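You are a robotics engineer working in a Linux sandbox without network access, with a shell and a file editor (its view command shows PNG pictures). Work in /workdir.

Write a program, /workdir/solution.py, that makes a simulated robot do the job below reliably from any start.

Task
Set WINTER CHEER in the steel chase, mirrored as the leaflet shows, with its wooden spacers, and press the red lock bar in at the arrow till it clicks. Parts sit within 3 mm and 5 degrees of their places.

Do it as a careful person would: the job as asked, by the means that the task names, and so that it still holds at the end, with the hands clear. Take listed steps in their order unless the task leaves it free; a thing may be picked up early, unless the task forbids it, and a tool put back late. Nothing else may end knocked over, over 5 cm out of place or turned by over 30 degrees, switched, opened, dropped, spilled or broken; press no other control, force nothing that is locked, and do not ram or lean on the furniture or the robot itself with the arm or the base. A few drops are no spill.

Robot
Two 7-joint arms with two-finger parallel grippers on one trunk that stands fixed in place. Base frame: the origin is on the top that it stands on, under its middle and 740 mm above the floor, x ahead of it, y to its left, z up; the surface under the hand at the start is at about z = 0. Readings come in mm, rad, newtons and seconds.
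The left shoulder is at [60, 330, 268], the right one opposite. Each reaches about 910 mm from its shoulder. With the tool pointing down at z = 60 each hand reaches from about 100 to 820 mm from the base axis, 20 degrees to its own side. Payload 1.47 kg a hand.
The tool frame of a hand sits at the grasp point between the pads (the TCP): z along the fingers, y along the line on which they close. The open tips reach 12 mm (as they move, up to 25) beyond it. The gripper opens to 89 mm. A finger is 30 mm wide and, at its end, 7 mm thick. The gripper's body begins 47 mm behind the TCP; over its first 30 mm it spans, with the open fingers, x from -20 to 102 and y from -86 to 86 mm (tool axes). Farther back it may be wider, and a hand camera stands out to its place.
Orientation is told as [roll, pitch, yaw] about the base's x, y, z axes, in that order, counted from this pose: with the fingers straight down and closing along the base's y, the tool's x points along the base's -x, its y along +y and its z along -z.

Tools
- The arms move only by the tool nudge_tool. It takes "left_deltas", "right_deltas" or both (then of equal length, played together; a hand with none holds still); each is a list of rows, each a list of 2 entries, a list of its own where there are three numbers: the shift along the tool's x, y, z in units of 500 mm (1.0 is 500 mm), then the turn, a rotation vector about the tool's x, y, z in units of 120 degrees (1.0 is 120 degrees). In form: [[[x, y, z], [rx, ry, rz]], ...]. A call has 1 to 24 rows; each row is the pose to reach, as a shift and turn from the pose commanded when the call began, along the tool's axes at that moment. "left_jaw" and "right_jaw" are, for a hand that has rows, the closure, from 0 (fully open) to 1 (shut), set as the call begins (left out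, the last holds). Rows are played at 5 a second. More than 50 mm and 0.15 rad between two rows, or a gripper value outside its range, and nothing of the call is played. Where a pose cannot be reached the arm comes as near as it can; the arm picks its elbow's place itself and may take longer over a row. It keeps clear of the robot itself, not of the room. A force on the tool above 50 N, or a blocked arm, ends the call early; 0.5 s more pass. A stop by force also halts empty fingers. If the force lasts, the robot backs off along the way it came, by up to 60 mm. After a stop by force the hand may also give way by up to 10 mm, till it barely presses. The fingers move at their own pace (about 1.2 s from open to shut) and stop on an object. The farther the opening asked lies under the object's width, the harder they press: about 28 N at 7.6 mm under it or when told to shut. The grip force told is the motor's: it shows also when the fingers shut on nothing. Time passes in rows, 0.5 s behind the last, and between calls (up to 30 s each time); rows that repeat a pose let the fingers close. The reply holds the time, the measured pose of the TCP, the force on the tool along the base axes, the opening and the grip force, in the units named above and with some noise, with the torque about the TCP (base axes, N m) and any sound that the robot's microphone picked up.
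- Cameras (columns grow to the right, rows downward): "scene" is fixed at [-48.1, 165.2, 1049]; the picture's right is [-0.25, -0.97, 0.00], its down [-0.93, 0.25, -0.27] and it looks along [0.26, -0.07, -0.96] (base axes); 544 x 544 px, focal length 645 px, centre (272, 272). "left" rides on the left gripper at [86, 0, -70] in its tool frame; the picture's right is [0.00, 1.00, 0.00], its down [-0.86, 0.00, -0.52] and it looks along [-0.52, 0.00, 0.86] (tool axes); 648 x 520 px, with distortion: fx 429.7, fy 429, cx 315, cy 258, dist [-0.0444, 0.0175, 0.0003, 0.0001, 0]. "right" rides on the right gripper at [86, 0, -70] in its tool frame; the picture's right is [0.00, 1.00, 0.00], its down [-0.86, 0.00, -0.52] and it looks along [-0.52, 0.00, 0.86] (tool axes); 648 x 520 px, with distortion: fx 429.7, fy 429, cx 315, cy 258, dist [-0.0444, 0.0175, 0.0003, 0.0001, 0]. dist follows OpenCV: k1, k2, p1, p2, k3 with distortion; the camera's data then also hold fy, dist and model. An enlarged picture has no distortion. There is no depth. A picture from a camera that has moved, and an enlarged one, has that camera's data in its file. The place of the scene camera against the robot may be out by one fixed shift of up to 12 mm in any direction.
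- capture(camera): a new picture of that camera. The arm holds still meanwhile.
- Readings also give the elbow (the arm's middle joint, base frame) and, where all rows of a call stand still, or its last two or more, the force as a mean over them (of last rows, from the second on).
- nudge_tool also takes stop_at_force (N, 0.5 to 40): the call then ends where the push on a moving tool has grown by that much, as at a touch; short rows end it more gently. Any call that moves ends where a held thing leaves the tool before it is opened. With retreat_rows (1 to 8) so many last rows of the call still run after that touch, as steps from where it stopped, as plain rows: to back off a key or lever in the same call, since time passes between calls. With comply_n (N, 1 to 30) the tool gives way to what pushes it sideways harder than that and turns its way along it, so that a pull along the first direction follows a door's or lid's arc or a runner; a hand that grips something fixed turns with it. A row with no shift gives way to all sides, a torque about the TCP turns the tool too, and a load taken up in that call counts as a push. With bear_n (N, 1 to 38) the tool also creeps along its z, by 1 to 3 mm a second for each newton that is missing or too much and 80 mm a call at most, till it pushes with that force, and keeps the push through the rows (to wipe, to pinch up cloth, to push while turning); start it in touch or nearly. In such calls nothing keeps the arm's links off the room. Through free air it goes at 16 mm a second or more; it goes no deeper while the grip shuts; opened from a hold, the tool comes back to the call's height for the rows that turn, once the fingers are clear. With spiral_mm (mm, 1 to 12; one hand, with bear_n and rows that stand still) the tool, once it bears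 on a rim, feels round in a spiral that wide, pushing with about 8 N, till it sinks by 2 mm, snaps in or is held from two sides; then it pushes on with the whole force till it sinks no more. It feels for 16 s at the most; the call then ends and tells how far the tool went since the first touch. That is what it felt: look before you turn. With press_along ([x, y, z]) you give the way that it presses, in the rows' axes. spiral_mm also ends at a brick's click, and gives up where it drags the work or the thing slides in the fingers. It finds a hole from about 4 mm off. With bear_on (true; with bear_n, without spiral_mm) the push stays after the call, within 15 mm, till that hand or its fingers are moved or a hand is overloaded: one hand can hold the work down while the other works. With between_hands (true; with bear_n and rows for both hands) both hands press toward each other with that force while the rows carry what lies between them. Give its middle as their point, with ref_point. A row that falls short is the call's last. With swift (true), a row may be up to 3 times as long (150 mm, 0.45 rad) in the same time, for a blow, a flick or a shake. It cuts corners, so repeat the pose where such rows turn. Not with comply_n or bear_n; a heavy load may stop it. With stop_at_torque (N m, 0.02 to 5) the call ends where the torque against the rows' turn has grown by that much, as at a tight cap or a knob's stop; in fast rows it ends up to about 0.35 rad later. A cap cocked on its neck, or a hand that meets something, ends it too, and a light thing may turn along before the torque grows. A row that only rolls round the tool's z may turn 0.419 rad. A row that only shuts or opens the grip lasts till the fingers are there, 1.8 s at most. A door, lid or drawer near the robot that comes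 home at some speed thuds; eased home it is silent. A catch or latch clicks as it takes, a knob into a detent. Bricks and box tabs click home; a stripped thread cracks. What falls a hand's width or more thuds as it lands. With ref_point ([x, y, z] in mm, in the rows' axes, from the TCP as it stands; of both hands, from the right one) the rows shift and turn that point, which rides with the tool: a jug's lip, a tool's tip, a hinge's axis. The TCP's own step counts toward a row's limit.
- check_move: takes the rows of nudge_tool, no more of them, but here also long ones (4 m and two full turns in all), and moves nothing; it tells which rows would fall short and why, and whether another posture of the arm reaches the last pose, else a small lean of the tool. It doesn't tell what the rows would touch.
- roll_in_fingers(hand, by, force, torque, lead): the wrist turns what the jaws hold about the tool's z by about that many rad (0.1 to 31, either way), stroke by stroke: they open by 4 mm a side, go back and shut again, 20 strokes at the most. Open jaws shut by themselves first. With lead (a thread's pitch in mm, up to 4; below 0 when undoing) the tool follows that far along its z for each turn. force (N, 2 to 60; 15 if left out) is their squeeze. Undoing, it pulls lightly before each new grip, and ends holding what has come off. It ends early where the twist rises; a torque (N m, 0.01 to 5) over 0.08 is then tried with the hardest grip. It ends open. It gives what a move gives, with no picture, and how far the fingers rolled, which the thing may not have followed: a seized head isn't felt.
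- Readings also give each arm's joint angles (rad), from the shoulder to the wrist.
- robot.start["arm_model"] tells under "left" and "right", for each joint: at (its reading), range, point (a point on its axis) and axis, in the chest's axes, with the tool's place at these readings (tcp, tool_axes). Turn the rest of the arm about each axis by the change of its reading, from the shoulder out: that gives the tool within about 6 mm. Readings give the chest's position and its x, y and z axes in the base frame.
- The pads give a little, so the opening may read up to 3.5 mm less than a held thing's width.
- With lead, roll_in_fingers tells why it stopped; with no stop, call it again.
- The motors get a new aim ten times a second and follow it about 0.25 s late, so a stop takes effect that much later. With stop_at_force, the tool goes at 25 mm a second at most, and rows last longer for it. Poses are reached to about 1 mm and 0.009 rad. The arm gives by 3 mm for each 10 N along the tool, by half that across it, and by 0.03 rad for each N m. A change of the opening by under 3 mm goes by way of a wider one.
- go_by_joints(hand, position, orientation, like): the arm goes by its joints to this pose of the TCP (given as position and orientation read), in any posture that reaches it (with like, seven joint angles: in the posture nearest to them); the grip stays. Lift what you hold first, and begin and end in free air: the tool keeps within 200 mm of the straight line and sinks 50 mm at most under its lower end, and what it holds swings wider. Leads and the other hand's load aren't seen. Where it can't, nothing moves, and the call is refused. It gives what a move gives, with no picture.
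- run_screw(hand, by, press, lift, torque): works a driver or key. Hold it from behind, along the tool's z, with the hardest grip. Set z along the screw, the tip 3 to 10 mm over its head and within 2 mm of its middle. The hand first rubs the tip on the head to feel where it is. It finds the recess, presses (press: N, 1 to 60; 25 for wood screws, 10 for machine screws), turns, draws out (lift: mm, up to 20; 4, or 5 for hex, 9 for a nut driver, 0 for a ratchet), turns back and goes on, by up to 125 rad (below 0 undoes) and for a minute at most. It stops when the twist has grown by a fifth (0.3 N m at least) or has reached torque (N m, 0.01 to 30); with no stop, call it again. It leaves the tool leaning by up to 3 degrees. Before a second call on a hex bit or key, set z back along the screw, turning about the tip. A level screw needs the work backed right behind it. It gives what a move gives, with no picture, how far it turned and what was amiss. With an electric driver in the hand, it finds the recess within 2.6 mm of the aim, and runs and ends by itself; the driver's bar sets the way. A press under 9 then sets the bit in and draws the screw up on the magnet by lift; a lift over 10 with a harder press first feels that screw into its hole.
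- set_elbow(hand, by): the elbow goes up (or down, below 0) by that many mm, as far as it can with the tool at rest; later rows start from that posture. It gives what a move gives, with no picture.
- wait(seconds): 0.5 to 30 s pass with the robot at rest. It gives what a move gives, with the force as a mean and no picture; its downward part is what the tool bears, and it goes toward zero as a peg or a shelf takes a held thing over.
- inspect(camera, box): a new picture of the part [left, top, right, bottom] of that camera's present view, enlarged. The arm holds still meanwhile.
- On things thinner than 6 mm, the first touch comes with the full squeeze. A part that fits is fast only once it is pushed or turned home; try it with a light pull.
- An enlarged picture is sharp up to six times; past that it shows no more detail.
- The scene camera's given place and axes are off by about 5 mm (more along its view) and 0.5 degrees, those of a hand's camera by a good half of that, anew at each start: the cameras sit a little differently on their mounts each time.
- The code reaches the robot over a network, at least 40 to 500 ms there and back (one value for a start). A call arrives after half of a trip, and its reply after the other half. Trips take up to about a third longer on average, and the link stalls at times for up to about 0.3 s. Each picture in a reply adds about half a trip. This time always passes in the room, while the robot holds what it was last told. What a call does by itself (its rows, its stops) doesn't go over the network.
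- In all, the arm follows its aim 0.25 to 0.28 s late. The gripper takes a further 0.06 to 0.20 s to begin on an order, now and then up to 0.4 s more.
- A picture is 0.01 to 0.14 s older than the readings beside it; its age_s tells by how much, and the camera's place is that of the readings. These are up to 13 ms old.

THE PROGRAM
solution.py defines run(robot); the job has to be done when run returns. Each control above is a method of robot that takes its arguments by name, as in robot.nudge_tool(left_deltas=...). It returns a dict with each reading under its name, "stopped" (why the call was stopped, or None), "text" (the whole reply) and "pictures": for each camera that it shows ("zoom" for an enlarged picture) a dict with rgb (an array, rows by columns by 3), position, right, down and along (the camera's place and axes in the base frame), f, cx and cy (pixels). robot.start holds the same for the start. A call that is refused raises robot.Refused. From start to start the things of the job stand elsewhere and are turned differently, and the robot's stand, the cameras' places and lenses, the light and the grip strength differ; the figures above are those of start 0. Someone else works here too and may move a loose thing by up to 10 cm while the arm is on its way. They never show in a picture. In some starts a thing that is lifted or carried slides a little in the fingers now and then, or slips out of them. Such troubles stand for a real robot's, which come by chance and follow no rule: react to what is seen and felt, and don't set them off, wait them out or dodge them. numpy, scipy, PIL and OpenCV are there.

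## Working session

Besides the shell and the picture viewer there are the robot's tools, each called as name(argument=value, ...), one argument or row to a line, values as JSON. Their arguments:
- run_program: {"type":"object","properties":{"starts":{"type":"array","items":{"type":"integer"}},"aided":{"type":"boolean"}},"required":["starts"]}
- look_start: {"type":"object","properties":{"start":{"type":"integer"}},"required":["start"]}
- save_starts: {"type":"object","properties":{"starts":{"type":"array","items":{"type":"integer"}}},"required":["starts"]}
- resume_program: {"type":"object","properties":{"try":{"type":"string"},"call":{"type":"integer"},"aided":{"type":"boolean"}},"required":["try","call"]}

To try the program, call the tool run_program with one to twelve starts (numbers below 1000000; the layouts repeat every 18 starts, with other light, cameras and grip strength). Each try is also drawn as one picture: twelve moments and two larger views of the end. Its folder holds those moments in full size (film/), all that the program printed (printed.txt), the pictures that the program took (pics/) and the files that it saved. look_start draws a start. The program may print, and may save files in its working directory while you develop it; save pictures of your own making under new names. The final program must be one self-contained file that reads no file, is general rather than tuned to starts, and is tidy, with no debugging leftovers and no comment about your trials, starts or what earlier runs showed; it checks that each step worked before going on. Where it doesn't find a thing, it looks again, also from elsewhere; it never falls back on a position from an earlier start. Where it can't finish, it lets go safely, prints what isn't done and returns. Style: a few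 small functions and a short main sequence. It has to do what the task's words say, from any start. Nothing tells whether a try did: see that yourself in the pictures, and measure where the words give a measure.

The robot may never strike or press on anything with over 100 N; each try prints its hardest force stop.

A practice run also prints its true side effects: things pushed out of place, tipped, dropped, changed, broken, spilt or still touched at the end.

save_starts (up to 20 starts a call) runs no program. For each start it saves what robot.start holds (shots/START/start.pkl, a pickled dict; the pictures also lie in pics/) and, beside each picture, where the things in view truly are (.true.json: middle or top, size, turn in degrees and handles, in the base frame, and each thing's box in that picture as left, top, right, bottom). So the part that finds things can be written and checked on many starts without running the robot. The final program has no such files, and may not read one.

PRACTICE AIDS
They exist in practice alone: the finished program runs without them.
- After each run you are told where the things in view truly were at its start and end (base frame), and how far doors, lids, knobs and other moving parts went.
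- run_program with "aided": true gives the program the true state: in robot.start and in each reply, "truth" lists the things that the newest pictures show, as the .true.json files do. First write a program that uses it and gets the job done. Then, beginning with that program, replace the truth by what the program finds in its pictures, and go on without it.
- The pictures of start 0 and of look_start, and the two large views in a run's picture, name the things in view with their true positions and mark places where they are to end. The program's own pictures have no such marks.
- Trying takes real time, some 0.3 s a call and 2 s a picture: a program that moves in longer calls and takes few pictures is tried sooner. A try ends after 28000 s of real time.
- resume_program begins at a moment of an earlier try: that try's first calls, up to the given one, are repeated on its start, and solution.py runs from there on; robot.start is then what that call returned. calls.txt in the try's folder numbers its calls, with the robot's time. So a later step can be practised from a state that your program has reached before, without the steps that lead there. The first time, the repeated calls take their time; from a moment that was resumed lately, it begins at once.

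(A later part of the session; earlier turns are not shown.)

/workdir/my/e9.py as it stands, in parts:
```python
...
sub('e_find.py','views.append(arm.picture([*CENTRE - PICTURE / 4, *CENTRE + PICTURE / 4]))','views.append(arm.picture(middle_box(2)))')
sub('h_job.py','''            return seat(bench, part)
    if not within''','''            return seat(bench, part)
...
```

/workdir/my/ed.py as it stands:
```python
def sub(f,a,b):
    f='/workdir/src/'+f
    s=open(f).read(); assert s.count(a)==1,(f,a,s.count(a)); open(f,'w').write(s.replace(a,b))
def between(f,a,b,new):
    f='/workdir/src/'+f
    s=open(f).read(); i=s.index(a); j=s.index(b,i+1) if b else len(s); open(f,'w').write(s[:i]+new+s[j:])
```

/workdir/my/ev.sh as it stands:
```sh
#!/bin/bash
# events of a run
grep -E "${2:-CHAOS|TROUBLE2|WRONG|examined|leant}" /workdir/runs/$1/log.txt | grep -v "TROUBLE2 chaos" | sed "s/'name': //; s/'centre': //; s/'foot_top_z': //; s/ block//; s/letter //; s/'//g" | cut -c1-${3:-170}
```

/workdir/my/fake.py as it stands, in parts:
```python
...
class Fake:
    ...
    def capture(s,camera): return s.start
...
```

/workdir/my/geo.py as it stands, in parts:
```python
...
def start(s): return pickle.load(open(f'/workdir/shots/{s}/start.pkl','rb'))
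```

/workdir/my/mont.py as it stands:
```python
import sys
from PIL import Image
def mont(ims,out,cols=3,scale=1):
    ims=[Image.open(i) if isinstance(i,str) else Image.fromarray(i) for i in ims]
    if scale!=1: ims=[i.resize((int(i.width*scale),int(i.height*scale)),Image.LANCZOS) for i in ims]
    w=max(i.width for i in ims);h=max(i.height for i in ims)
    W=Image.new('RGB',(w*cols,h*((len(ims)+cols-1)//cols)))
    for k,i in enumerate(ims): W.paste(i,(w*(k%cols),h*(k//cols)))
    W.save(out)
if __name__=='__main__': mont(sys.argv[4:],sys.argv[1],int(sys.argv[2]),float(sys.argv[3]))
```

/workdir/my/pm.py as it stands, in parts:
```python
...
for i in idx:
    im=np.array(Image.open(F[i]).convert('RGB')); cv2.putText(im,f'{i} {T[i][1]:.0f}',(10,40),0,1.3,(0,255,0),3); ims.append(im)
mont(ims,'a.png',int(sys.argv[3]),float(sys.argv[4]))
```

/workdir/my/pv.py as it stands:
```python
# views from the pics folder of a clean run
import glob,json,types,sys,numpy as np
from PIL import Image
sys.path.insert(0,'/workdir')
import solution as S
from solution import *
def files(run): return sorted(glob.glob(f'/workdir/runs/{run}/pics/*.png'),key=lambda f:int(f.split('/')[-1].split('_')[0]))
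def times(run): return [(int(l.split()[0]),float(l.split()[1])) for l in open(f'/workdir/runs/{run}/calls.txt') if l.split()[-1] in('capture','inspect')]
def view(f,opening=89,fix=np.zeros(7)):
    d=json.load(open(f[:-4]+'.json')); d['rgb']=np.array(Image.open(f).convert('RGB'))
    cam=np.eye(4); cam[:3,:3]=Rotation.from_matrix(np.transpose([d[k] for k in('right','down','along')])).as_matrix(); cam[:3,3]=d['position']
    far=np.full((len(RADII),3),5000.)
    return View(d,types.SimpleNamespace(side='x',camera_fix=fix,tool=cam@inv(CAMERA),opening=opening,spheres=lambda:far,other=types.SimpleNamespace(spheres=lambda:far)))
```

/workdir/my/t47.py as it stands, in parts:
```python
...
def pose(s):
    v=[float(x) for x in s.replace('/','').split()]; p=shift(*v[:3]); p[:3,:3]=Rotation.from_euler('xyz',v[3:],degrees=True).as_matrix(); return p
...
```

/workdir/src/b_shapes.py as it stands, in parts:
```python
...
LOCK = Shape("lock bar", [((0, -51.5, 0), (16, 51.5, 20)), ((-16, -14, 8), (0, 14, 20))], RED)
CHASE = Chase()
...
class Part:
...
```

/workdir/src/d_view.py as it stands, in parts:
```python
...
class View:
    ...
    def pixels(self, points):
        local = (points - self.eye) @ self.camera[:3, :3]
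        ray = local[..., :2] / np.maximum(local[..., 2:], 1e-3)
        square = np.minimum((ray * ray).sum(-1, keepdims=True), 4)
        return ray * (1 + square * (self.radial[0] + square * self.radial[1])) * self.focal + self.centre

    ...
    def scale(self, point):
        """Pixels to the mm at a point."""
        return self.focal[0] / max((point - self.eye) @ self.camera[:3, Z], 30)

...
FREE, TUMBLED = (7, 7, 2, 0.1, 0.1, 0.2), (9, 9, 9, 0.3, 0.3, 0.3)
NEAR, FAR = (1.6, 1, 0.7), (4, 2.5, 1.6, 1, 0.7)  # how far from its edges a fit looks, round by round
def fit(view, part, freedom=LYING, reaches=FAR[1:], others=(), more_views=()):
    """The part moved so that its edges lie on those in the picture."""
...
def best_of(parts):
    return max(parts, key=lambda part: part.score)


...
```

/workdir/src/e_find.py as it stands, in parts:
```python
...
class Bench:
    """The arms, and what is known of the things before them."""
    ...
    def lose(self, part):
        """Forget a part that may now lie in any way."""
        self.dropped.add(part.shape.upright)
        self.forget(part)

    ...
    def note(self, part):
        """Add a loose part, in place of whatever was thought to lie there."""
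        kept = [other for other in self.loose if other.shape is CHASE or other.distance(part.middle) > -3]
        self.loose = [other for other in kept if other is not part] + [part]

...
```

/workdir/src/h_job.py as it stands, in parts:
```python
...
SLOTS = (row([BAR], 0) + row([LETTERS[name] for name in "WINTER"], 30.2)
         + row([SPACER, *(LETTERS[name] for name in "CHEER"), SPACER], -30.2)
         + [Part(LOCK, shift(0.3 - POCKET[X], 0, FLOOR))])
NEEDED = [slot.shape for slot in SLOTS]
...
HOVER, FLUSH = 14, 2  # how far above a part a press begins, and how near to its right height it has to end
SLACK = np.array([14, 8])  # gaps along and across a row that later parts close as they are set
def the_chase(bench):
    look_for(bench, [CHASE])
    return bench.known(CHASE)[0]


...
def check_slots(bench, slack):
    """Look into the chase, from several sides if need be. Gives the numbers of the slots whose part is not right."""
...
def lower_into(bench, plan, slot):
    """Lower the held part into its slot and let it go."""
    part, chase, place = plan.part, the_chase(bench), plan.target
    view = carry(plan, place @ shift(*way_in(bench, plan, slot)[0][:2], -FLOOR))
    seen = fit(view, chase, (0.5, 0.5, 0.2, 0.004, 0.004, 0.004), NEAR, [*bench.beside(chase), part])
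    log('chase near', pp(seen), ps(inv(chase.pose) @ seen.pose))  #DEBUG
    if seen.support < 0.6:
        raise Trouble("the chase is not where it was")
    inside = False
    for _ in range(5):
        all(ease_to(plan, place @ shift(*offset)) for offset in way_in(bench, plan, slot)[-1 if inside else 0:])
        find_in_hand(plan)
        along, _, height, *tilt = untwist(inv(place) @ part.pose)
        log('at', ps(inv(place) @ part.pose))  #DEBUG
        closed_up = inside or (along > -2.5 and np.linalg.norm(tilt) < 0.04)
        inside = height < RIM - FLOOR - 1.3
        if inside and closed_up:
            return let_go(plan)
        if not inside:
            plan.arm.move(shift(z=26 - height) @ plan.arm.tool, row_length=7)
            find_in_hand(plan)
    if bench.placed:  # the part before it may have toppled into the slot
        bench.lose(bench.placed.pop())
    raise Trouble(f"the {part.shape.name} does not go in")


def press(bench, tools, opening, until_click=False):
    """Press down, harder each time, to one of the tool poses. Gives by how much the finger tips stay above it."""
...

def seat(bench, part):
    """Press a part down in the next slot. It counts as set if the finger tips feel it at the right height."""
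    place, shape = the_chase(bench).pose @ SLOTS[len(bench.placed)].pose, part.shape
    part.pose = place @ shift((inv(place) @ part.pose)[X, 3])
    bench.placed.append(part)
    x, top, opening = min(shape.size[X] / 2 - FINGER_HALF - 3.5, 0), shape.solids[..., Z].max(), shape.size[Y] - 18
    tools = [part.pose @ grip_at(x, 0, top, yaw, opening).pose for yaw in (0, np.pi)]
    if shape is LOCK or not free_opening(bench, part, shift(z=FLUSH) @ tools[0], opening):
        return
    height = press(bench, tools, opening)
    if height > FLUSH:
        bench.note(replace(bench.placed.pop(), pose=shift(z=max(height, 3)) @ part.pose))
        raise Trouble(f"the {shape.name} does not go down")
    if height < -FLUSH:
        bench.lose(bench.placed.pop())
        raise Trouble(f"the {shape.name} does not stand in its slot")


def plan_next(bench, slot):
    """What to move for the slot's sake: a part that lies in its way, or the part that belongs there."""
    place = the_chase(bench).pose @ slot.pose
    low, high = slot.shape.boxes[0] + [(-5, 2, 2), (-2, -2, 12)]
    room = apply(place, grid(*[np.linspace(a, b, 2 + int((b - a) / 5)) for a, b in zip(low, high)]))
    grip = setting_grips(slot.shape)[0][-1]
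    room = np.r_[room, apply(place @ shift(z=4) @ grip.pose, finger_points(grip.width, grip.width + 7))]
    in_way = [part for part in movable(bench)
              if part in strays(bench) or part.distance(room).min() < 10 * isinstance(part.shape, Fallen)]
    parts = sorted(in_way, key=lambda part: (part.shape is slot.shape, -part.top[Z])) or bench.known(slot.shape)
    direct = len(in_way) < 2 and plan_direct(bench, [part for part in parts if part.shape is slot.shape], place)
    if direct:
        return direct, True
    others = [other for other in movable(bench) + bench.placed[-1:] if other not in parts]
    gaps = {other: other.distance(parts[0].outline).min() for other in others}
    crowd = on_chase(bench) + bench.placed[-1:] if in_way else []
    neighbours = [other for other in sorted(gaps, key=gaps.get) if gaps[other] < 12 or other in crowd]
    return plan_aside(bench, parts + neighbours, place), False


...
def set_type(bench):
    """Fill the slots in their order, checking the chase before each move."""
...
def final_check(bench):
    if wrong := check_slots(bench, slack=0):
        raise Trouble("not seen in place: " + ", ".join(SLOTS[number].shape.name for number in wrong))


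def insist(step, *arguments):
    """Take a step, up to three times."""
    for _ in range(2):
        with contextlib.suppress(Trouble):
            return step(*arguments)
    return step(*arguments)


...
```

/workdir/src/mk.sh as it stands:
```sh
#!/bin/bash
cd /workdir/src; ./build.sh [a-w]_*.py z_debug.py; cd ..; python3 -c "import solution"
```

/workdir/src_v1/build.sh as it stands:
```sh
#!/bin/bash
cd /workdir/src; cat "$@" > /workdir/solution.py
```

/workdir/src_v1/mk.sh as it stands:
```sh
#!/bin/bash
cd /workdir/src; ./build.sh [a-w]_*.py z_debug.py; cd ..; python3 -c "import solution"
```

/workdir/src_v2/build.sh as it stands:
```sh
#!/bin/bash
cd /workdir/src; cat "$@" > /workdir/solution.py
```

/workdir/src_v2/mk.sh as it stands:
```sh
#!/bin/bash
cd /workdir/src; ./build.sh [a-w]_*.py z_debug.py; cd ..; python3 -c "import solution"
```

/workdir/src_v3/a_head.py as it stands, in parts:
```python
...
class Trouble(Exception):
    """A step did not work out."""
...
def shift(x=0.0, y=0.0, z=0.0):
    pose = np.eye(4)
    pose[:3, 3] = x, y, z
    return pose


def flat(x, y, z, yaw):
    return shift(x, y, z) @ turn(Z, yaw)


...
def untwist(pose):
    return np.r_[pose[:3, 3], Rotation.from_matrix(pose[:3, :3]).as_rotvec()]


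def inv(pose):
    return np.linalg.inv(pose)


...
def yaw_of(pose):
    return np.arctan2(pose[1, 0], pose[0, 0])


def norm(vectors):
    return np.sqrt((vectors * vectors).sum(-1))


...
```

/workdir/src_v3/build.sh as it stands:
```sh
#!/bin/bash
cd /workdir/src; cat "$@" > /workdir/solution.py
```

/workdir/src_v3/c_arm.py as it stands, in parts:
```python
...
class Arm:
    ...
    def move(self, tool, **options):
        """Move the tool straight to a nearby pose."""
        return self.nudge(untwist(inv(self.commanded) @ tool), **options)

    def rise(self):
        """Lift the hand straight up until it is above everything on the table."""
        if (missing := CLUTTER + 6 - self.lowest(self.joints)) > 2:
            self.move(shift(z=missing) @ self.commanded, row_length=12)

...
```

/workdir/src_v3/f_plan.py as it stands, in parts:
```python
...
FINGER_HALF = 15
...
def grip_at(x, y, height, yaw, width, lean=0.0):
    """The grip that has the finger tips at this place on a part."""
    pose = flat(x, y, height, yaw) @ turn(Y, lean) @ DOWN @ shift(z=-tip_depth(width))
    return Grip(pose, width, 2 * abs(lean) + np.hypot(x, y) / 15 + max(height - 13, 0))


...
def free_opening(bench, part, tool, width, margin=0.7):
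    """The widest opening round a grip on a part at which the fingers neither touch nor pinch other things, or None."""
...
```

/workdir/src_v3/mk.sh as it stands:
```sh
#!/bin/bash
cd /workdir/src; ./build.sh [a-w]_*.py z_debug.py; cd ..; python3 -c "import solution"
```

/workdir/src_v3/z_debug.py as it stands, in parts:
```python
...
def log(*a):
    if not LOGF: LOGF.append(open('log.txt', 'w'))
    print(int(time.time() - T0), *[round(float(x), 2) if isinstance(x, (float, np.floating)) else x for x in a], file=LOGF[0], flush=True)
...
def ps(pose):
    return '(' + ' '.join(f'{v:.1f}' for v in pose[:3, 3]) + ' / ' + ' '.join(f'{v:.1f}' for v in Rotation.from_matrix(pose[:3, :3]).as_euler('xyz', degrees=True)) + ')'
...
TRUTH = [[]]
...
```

View /workdir/my/a.png

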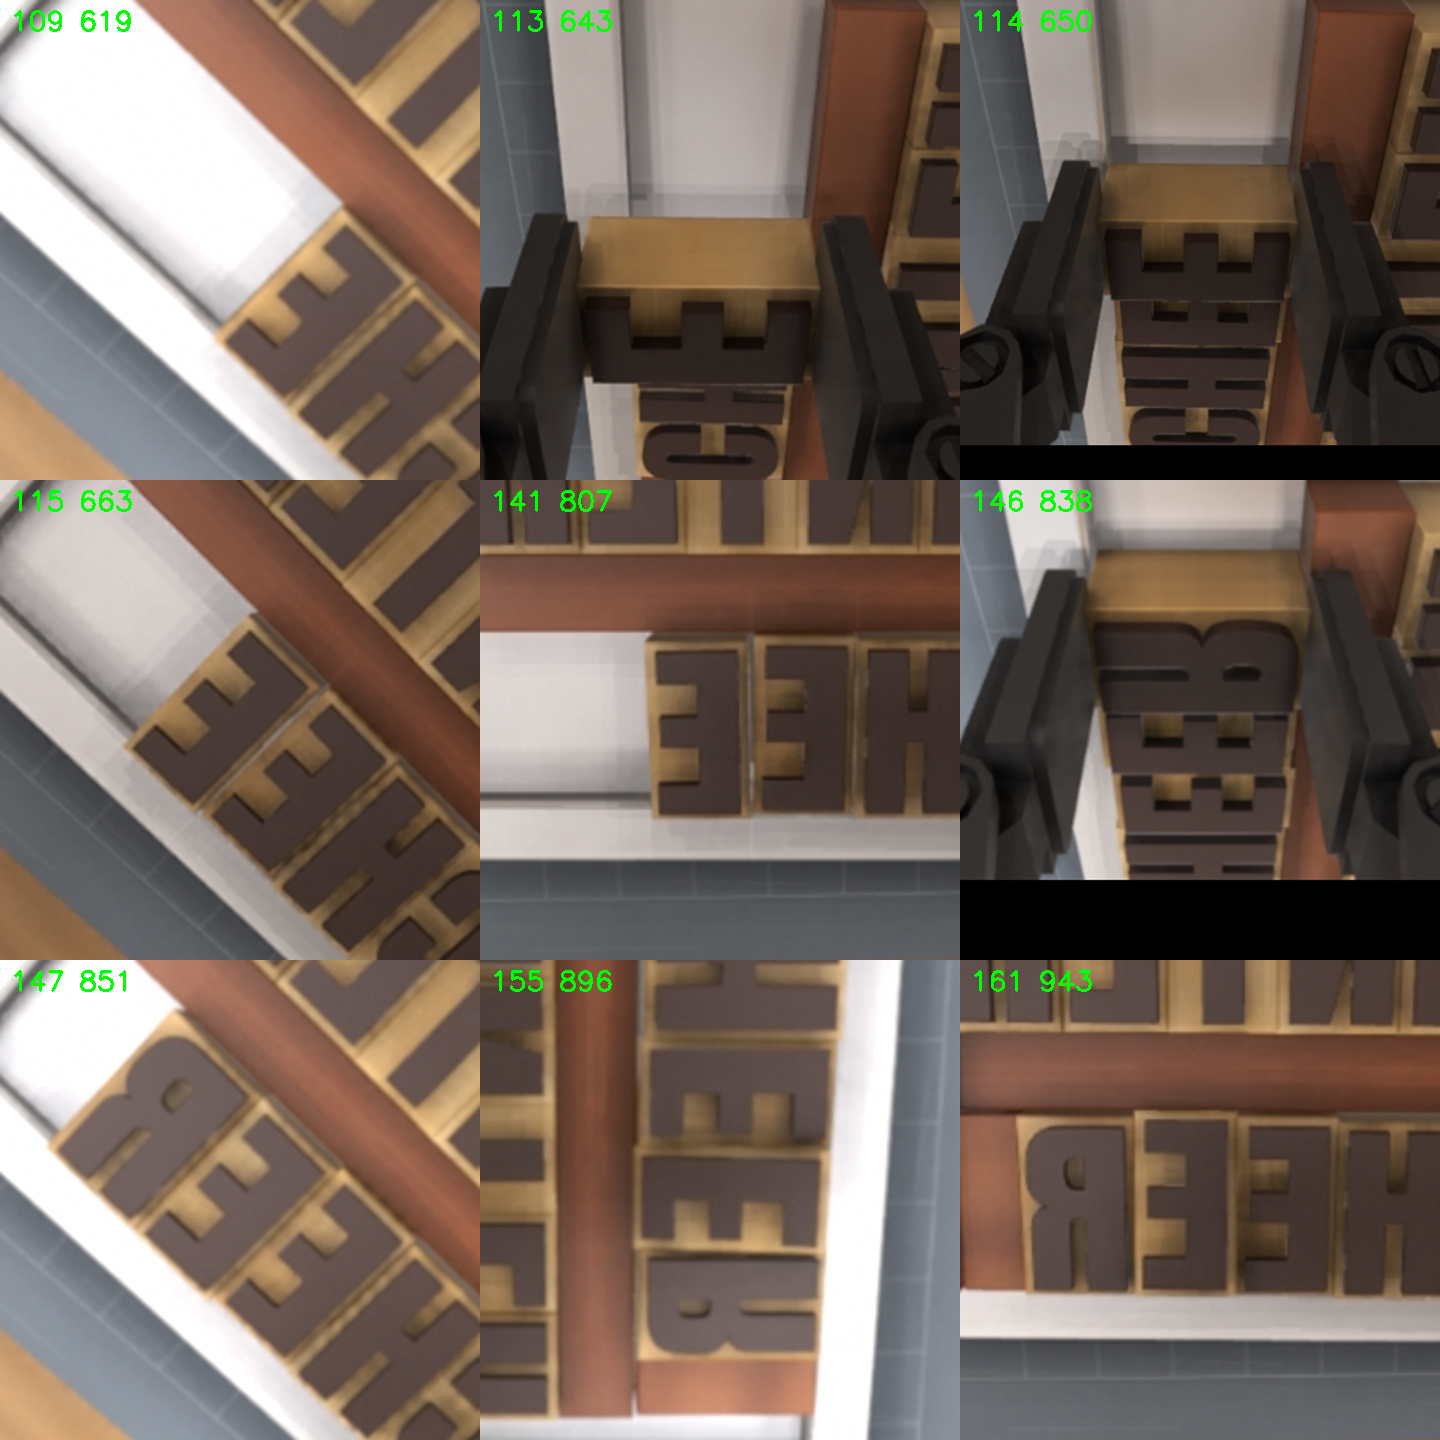

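```bash
cd /workdir; cat > src/x_press.py <<'E'

def run(robot):
    bench = Bench(robot)
    arm = min(bench.arms, key=lambda a: a.tool[2, 3]); start = arm.commanded
    def show():
        r = robot.capture(camera=arm.side); t = r['truth']; t = t['things'] if isinstance(t, dict) else t
        t = min(t, key=lambda t: np.linalg.norm(np.subtract(t['centre'][:2], start[:2, 3])))
        print('   ', t['name'], t['centre'], t['yaw'], t['tilt'], t['foot_top_z'])
    print(arm.side, ps(start), arm.opening); show()
    for force in (5, 10, 15, 20):
        arm.move(shift(z=-HOVER - 7) @ start, row_length=0.8, stop_at_force=force)
        print(force, round(arm.tool[Z, 3] - start[Z, 3] + HOVER, 2), arm.force, arm.reply[arm.side + '_torque'], arm.reply['stopped']); show()
    arm.move(start); show()
E
cd src; ./build.sh [a-w]_*.py z_debug.py x_press.py
```

```text
(no output)
```

resume_program(
  try="041_start189",
  call=447,
  aided=true,
)

```text
start 189: the program ran to its end; ended at 668 s after 11 calls; force stops 0; side effects: none; picture: runs/042_start189/film.png
truly, at the start (base frame, mm): steel chase middle [321.0, -23.0, 8.0], turned -91.0 degrees; letter w block middle [429.0, -249.0, 12.0], turned 80.0 degrees; letter i block middle [488.0, 30.0, 12.0], turned 56.0 degrees; letter n block middle [194.0, -341.0, 10.0], turned -174.0 degrees; letter t block middle [169.0, -139.0, 10.0], turned 76.0 degrees; letter e block middle [323.0, 157.0, 12.0], turned -88.0 degrees; letter r block middle [264.0, -370.0, 10.0], turned 99.0 degrees; spacing block middle [179.0, 165.0, 7.0], turned 105.0 degrees; letter c block middle [527.0, -288.0, 10.0], turned 45.0 degrees; letter h block middle [434.0, 129.0, 12.0], turned -68.0 degrees; letter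 e block middle [533.0, 256.0, 10.0], turned -37.0 degrees; letter e block middle [310.0, -288.0, 12.0], turned -97.0 degrees; letter r block middle [405.0, 218.0, 12.0], turned -99.0 degrees; spacing block middle [251.0, -172.0, 9.0], turned 94.0 degrees; spacing bar middle [426.0, 4.0, 8.0], turned -94.0 degrees; lock bar middle [392.0, 304.0, 10.0], turned -100.0 degrees
truly, at the end (base frame, mm): steel chase middle [321.0, -23.0, 8.0], turned -91.0 degrees; letter w block middle [351.0, -89.0, 20.0], turned -91.0 degrees; letter i block middle [351.0, -62.0, 20.0], turned -91.0 degrees; letter n block middle [352.0, -42.0, 20.0], turned -91.0 degrees; letter t block middle [352.0, -17.0, 20.0], turned -91.0 degrees; letter e block middle [352.0, 7.0, 20.0], turned -91.0 degrees; letter r block middle [264.0, -370.0, 10.0], turned 99.0 degrees; spacing block middle [179.0, 165.0, 7.0], turned 105.0 degrees; letter c block middle [290.0, -81.0, 20.0], turned -91.0 degrees; letter h block middle [290.0, -54.0, 20.0], turned -91.0 degrees; letter e block middle [291.0, -6.0, 20.0], turned -90.0 degrees; letter e block middle [292.0, -29.0, 20.0], turned -91.0 degrees; letter r block middle [353.0, 32.0, 20.0], turned -91.0 degrees; spacing block middle [290.0, -101.0, 17.0], turned -91.0 degrees; spacing bar middle [322.0, -30.0, 16.0], turned 89.0 degrees; lock bar middle [392.0, 304.0, 10.0], turned -100.0 degrees
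left (291.7 0.1 70.6 / 180.0 0.3 88.8) 24.0
    letter e block [291.0, -5.0, 20.0] -90.0 0 [8.0, 31.0]
5 -0.2 [-0.3  0.8  0.4] [-0.02, 0.0, -0.01] stopped in row 19 (left hand): the force on the tool changed by as much as was asked; the commanded pose now lies on the row's line, as far along as the tool got
    letter e block [291.0, -5.0, 20.0] -90.0 0 [8.0, 31.0]
10 -0.3 [-0.5 -1.5  0.7] [-0.01, 0.0, 0.02] stopped in row 7 (left hand): the force on the tool changed by as much as was asked; the commanded pose now lies on the row's line, as far along as the tool got
    letter e block [292.0, -5.0, 20.0] -90.0 0 [8.0, 31.0]
15 -0.3 [-0.6  0.3  2. ] [0.01, 0.01, 0.02] stopped in row 9 (left hand): the force on the tool changed by as much as was asked; the commanded pose now lies on the row's line, as far along as the tool got
    letter e block [292.0, -5.0, 20.0] -90.0 0 [8.0, 31.0]
20 -0.9 [-3.1  4.8 17.3] [0.1, 0.19, 0.0] None
    letter e block [292.0, -6.0, 20.0] -90.0 0 [8.0, 31.0]
    letter e block [291.0, -6.0, 20.0] -90.0 0 [8.0, 31.0]
```

```bash
cd /workdir; tail -14 runs/042_start189/calls.txt; cd my; python3 - <<'E'
from pv import *
run='041_start189'; F=files(run); T=times(run); F=F[len(F)-len(T):]
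ch=Part(CHASE,flat(321,-23,0,np.radians(-91)))
for i in (115,141,147,155,161):
    v=view(F[i]); c=fit(v,ch,(9, 9, 3, 0.03, 0.03, 0.3), (6, 4, 2.5, 1.6, 1, 0.7))
    n=12 if i<145 else 13
    P=[Part(s.shape,c.pose@s.pose) for s in SLOTS[:n]]
    for p in P[8:]:
        oth=[c]+[q for q in P if q is not p]
        g=best_of(fit(v,p,FREE,r,oth) for r in (NEAR,FAR,FAR+(.7,.5,.5)))
        e=untwist(inv(p.pose)@g.pose); print(i,p.shape.name,e[:3].round(1),np.degrees(e[3:]).round(1),round(g.score,2))
E
```

```text
445 652.5 s nudge_tool
446 653.4 s go_by_joints
447 654.8 s nudge_tool
448 654.8 s capture
449 659.3 s nudge_tool
450 659.4 s capture
451 661.4 s nudge_tool
452 661.4 s capture
453 664.0 s nudge_tool
454 664.1 s capture
455 666.5 s nudge_tool
456 666.6 s capture
457 667.4 s nudge_tool
458 667.5 s capture
115 C [ 0.3  0.1 -0.2] [ 0.9 -0.1  0.2] 0.93
115 H [-0.2  1.6  0. ] [4.7 1.5 0.8] 0.87
115 E [ 0.7  1.7 -0. ] [ 2.8 -2.5 -0.1] 0.91
115 E [-1.8 -0.5 -1.9] [0.9 1.8 0.5] 0.94
141 C [ 0.1 -0.3 -0.1] [-0.4  0.4 -0.3] 0.94
141 H [ 0.4  0.8 -0.2] [ 3.1 -0.2  0.1] 0.92
141 E [-0.2  2.2  0.2] [ 3.6 -0.3 -0.5] 0.9
141 E [-0.5 -0.1 -1.2] [ 1.4 -2.4  0.5] 0.94
147 C [ 1.   0.2 -0.9] [ 1.3 -1.9  0.3] 0.93
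147 H [ 0.1  0.9 -1.5] [3.6 1.3 0.6] 0.9
147 E [ 2.   1.2 -1.5] [ 2.2 -5.3 -0.4] 0.9
147 E [-0.   1.2 -0.1] [ 3.9 -0.4 -0.9] 0.9
147 R [ 0.1  0.7 -1.6] [ 2.  -1.3 -1.2] 0.9
155 C [ 0.5 -0.2 -1.6] [ 0.8 -0.6  0.2] 0.97
155 H [ 0.4 -0.4 -2.2] [ 0.5  0.1 -0.2] 0.93
155 E [-1.2  1.7  0.1] [3.2 4.5 0.3] 0.85
155 E [-2.3 -0.5  0.7] [-6.3  7.  -1.1] 0.95
155 R [ 0.9  0.5 -2. ] [ 0.5 -2.4  0.8] 0.84
161 C [-0.   0.   0.1] [0.5 0.8 0.1] 0.94
161 H [0.6 1.4 0.3] [ 3.6 -0.8  0.7] 0.9
161 E [-0.2  1.1 -0.2] [ 1.2  1.7 -0.1] 0.89
161 E [ 0.1 -1.1  2.2] [-8.7  0.9 -0. ] 0.94
161 R [ 1.   1.6 -0.1] [ 2.9 -1.  -0.3] 0.86
```

```bash
cd /workdir/my; python3 - <<'E'
from pv import *
from mont import mont
run='041_start189'; F=files(run); T=times(run); F=F[len(F)-len(T):]
ims=[]
for i in (145,146,151,152,153,154):
    v=view(F[i]); p=np.array([292,15,25.]); c=v.pixels(p); h=55*v.scale(p); print(i,v.tool[:3,3].round(1),np.degrees(yaw_of(v.tool)).round(1))
    im=np.array(Image.fromarray(v.rgb).crop([int(x) for x in (c[0]-h,c[1]-h,c[0]+h,c[1]+h)]).resize((480,480),Image.BICUBIC)); cv2.putText(im,f'{i} {T[i][1]:.0f}',(10,30),0,.9,(0,255,0),2); ims.append(im)
mont(ims,'a.png',3,1)
E
```

```text
145 [289.   29.8  82.4] 88.5
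146 [291.9  22.1  49.6] 87.9
151 [288.4  51.5  80. ] -91.3
152 [292.1  44.3  51.9] -90.6
153 [292.3  43.7  72.8] -90.6
154 [292.8  44.3  50.6] -91.0
```

View /workdir/my/a.png

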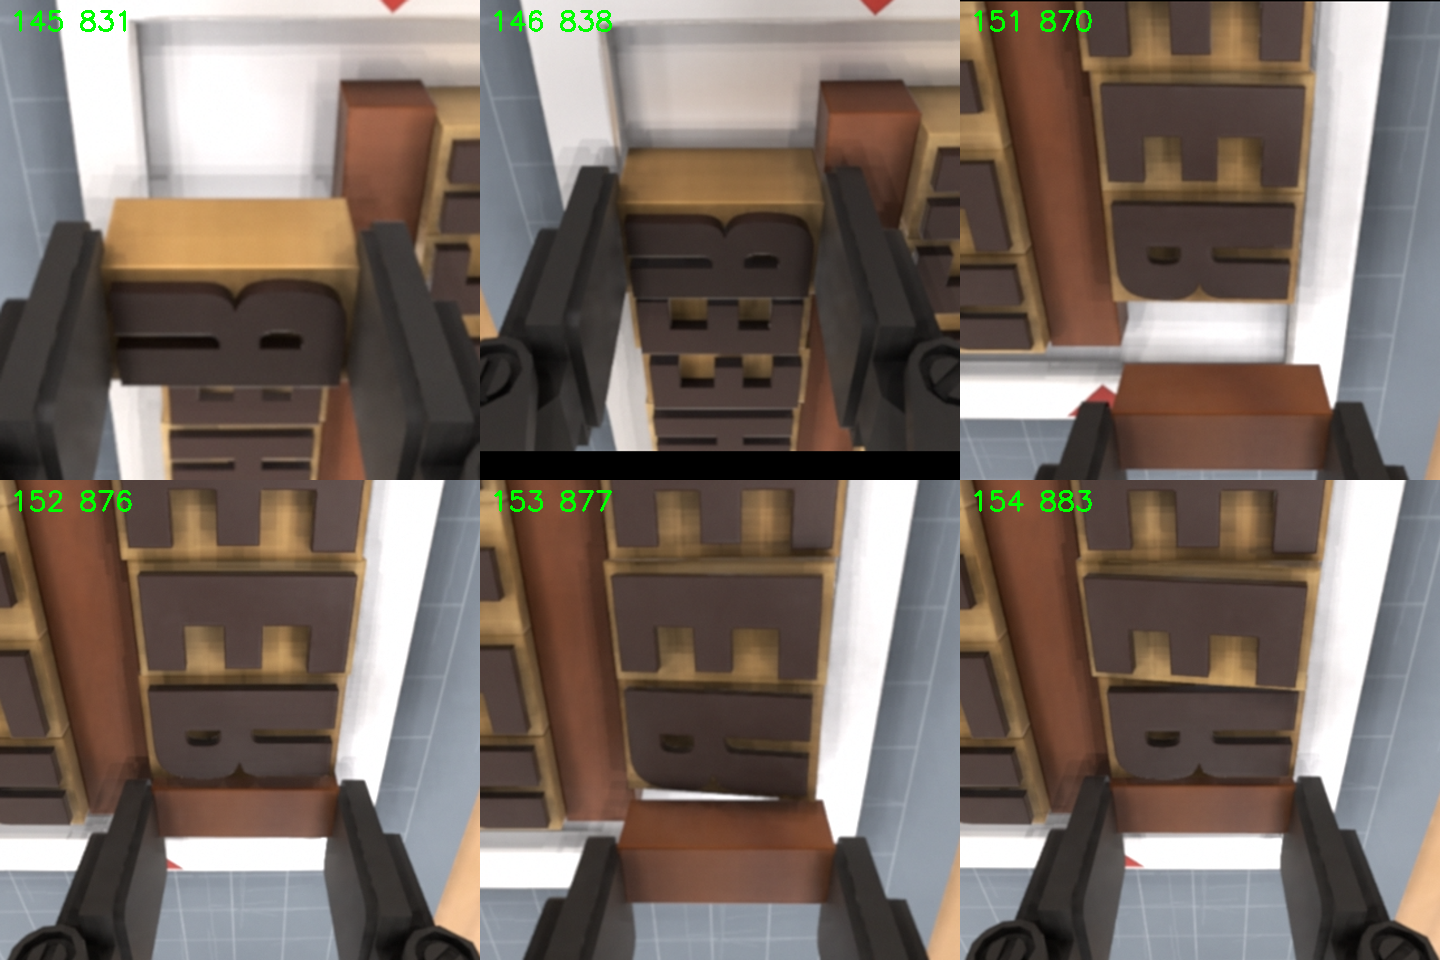

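```bash
cd /workdir; grep -h " pressed " runs/039*/log.txt runs/037*/log.txt | awk '$4=="False"{print $5}' | sort -n | awk '{a[NR]=$1} END{print NR, a[1],a[2],a[3],a[int(NR/2)],a[NR-14],a[NR-13],a[NR-12],a[NR-11],a[NR-10],a[NR-2],a[NR-1],a[NR]}'; cd my; python3 - <<'E'
from ed import *
sub('h_job.py','''            plan.arm.move(shift(z=26 - height) @ plan.arm.tool, row_length=7)
''','''            for step in ((-2, 0, 1.5), (0, 0, 24.5 - height)):  # clear of its neighbour first, or that comes up too
                plan.arm.move(shift(*place[:3, :3] @ step) @ plan.arm.tool, row_length=7)
''')
between('h_job.py','def seat(bench, part):','def plan_next','''def press_part(bench, part):
    """Press on a part in the chase, if the fingers have room. Gives by how much they feel it to stand too high."""
    shape = part.shape
    aside, top, opening = max(FINGER_HALF + 3.5 - shape.size[X] / 2, 0), shape.solids[..., Z].max(), shape.size[Y] - 18
    for x in (-aside, aside):
        tools = [part.pose @ grip_at(x, 0, top, yaw, opening).pose for yaw in (0, np.pi)]
        if free_opening(bench, part, shift(z=FLUSH) @ tools[0], opening):
            return press(bench, tools, opening)
    return 0


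def plane(bench):
    """Press the type down once more, for a part may have raised its neighbours. What stays high is set anew."""
    for number, part in enumerate(bench.placed[:-1]):
        with contextlib.suppress(Trouble):
            if press_part(bench, part) > FLUSH:
                log('PROUD', number)  #DEBUG
                bench.placed, bench.loose = bench.placed[:number], bench.loose + bench.placed[number:]
                return


def seat(bench, part):
    """Press a part down in the next slot. It counts as set if the finger tips feel it at the right height."""
    place, shape = the_chase(bench).pose @ SLOTS[len(bench.placed)].pose, part.shape
    part.pose = place @ shift((inv(place) @ part.pose)[X, 3])
    bench.placed.append(part)
    height = 0 if shape is LOCK else press_part(bench, part)
    if height > FLUSH:
        bench.note(replace(bench.placed.pop(), pose=shift(z=max(height, 3)) @ part.pose))
        raise Trouble(f"the {shape.name} does not go down")
    if height < -FLUSH:
        bench.lose(bench.placed.pop())
        raise Trouble(f"the {shape.name} does not stand in its slot")
    if NEEDED[len(bench.placed):] == [LOCK]:
        plane(bench)


''')
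E
cd ..; cat > src/x_plane.py <<'E'

def run(robot):
    bench = Bench(robot)
    for arm in bench.arms: arm.rise()
    insist(measure_room, bench)
    chase = Part(CHASE, flat(321, -23, 0, np.radians(-91))); bench.loose = [chase]
    bench.placed = [Part(s.shape, chase.pose @ s.pose) for s in SLOTS[:-1]]
    def show():
        print(check_slots(bench, SLACK))
        for t in TRUTH[0]: print('   ', t['name'], t['centre'], t['yaw'], t['tilt'], t['foot_top_z']) if t['tilt'] > 1 else None
    show(); plane(bench); show()
    set_type(bench); insist(press_lock, bench); final_check(bench); show()
E
cd src; ./build.sh [a-w]_*.py z_debug.py x_plane.py
```

```text
168 -1.23 -1.21 -1.07 0.16 0.59 0.59 0.59 0.61 0.61 0.74 0.76 0.83
```

resume_program(
  try="041_start189",
  call=599,
  aided=true,
)

```text
start 189: the program ran to its end; ended at 1400 s after 317 calls; force stops 0; side effects: none; picture: runs/043_start189/film.png
truly, at the start (base frame, mm): steel chase middle [321.0, -23.0, 8.0], turned -91.0 degrees; letter w block middle [429.0, -249.0, 12.0], turned 80.0 degrees; letter i block middle [488.0, 30.0, 12.0], turned 56.0 degrees; letter n block middle [194.0, -341.0, 10.0], turned -174.0 degrees; letter t block middle [169.0, -139.0, 10.0], turned 76.0 degrees; letter e block middle [323.0, 157.0, 12.0], turned -88.0 degrees; letter r block middle [264.0, -370.0, 10.0], turned 99.0 degrees; spacing block middle [179.0, 165.0, 7.0], turned 105.0 degrees; letter c block middle [527.0, -288.0, 10.0], turned 45.0 degrees; letter h block middle [434.0, 129.0, 12.0], turned -68.0 degrees; letter e block middle [533.0, 256.0, 10.0], turned -37.0 degrees; letter e block middle [310.0, -288.0, 12.0], turned -97.0 degrees; letter r block middle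 [405.0, 218.0, 12.0], turned -99.0 degrees; spacing block middle [251.0, -172.0, 9.0], turned 94.0 degrees; spacing bar middle [426.0, 4.0, 8.0], turned -94.0 degrees; lock bar middle [392.0, 304.0, 10.0], turned -100.0 degrees
truly, at the end (base frame, mm): steel chase middle [321.0, -23.0, 8.0], turned -91.0 degrees; letter w block middle [351.0, -89.0, 20.0], turned -91.0 degrees; letter i block middle [351.0, -62.0, 20.0], turned -91.0 degrees; letter n block middle [352.0, -42.0, 20.0], turned -91.0 degrees; letter t block middle [352.0, -16.0, 20.0], turned -91.0 degrees; letter e block middle [352.0, 7.0, 20.0], turned -91.0 degrees; letter r block middle [292.0, 18.0, 20.0], turned -90.0 degrees; spacing block middle [293.0, 39.0, 17.0], turned 89.0 degrees; letter c block middle [290.0, -81.0, 20.0], turned -91.0 degrees; letter h block middle [291.0, -54.0, 20.0], turned -91.0 degrees; letter e block middle [291.0, -7.0, 20.0], turned -91.0 degrees; letter e block middle [292.0, -30.0, 20.0], turned -91.0 degrees; letter r block middle [353.0, 32.0, 20.0], turned -91.0 degrees; spacing block middle [289.0, -101.0, 17.0], turned -91.0 degrees; spacing bar middle [322.0, -31.0, 16.0], turned 89.0 degrees; lock bar middle [323.0, 62.0, 18.0], turned -91.0 degrees
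[]
    letter e block [292.0, -7.0, 22.0] -91.0 8 [8.0, 37.0]
[]
[]
```

```bash
cd /workdir; my/ev.sh 043_start189 "pressed|PROUD|TROUBLE|WRONG|PLAN| at |found" 150 | head -80
```

```text
290 pressed 5 False -4.09
298 pressed 5 False -4.15
305 pressed 5 False -3.72
314 pressed 5 False -3.89
323 pressed 5 False -3.65
332 pressed 5 False -3.59
342 pressed 5 False -4.63
351 pressed 5 False -4.05
360 pressed 5 False -3.88
369 pressed 5 False -3.74
377 pressed 5 False -3.7
384 pressed 5 False -3.42
403 found lock bar(392.0 305.0 -0.1 / 3.1 2.2 -101.4) 0.97 0.82; TRUE lock bar d=[-0.6   0.78] yaw -100.0 tilt 0 z [0.0, 20.0]
407 found U(270.7 270.2 -0.4 / -0.1 0.4 -92.9) 0.97 0.99; TRUE lock bar d=[-121.3   -33.88] yaw -100.0 tilt 0 z [0.0, 20.0]
410 PLAN lock bar(392.0 305.0 -0.1 / 3.1 2.2 -101.4) 0.97 0.82; left (-16.5 -0.0 35.0 / 180.0 0.0 -0.0) 1.72 direct
443 at (-0.4 0.8 7.0 / -0.1 0.3 -0.4)
458 at (0.3 -1.0 7.6 / -0.2 0.1 0.1)
472 at (-0.5 0.1 7.2 / -0.1 0.2 0.1)
485 at (-0.7 -1.2 6.8 / -0.6 0.0 0.2)
502 at (0.2 1.0 9.1 / -0.3 -0.4 0.1)
507 TROUBLE the lock bar does not go in
519 TROUBLE2 the lock bar does not go in
577 PLAN R(291.4 19.6 12.4 / 0.2 0.2 -90.9) 0.00 0.00; left (-9.0 -0.0 41.1 / 180.0 0.0 -0.0) 3.69 (445.0 -29.0 0.0 / 0.0 0.0 0.0)
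596 TROUBLE there is no room for the fingers
598 TROUBLE2 there is no room for the fingers
607 pressed 5 False 0.7
616 PLAN spacer(291.7 40.4 8.3 / -2.3 4.5 87.8) 0.90 0.66; left (9.0 0.0 38.7 / 180.0 0.0 180.0) 5.0 (445.0 -7.0 0.0 / 0.0 0.0 0.0)
649 PLAN spacer(445.3 -7.1 1.3 / -0.0 -1.0 0.0) 0.90 0.66; left (-9.8 -0.0 36.1 / 180.0 0.0 -0.0) 1.23 direct
678 at (-0.8 -0.2 4.6 / 0.8 2.0 -1.0)
681 at (-1.0 -0.8 4.3 / -0.8 0.4 0.6)
689 pressed 5 False 0.74
696 pressed 5 False 1.15
703 pressed 5 False 1.47
710 pressed 5 False 1.14
716 pressed 5 False 1.27
721 pressed 5 False 1.36
729 pressed 5 False 1.4
736 pressed 5 False 0.56
742 pressed 5 False 0.96
749 pressed 5 False 1.15
755 pressed 5 False 1.19
760 pressed 5 False 1.19
765 pressed 5 False 1.29
769 PLAN lock bar(312.2 147.9 0.2 / -0.2 0.6 -89.9) 0.97 0.82; left (-16.5 -0.0 35.0 / 180.0 0.0 -0.0) 1.67 direct
796 at (-0.8 -0.2 3.2 / 0.3 0.5 -0.4)
806 pressed 5 True 0.51
```

```bash
cd /workdir; src/mk.sh
```

```text
(no output)
```

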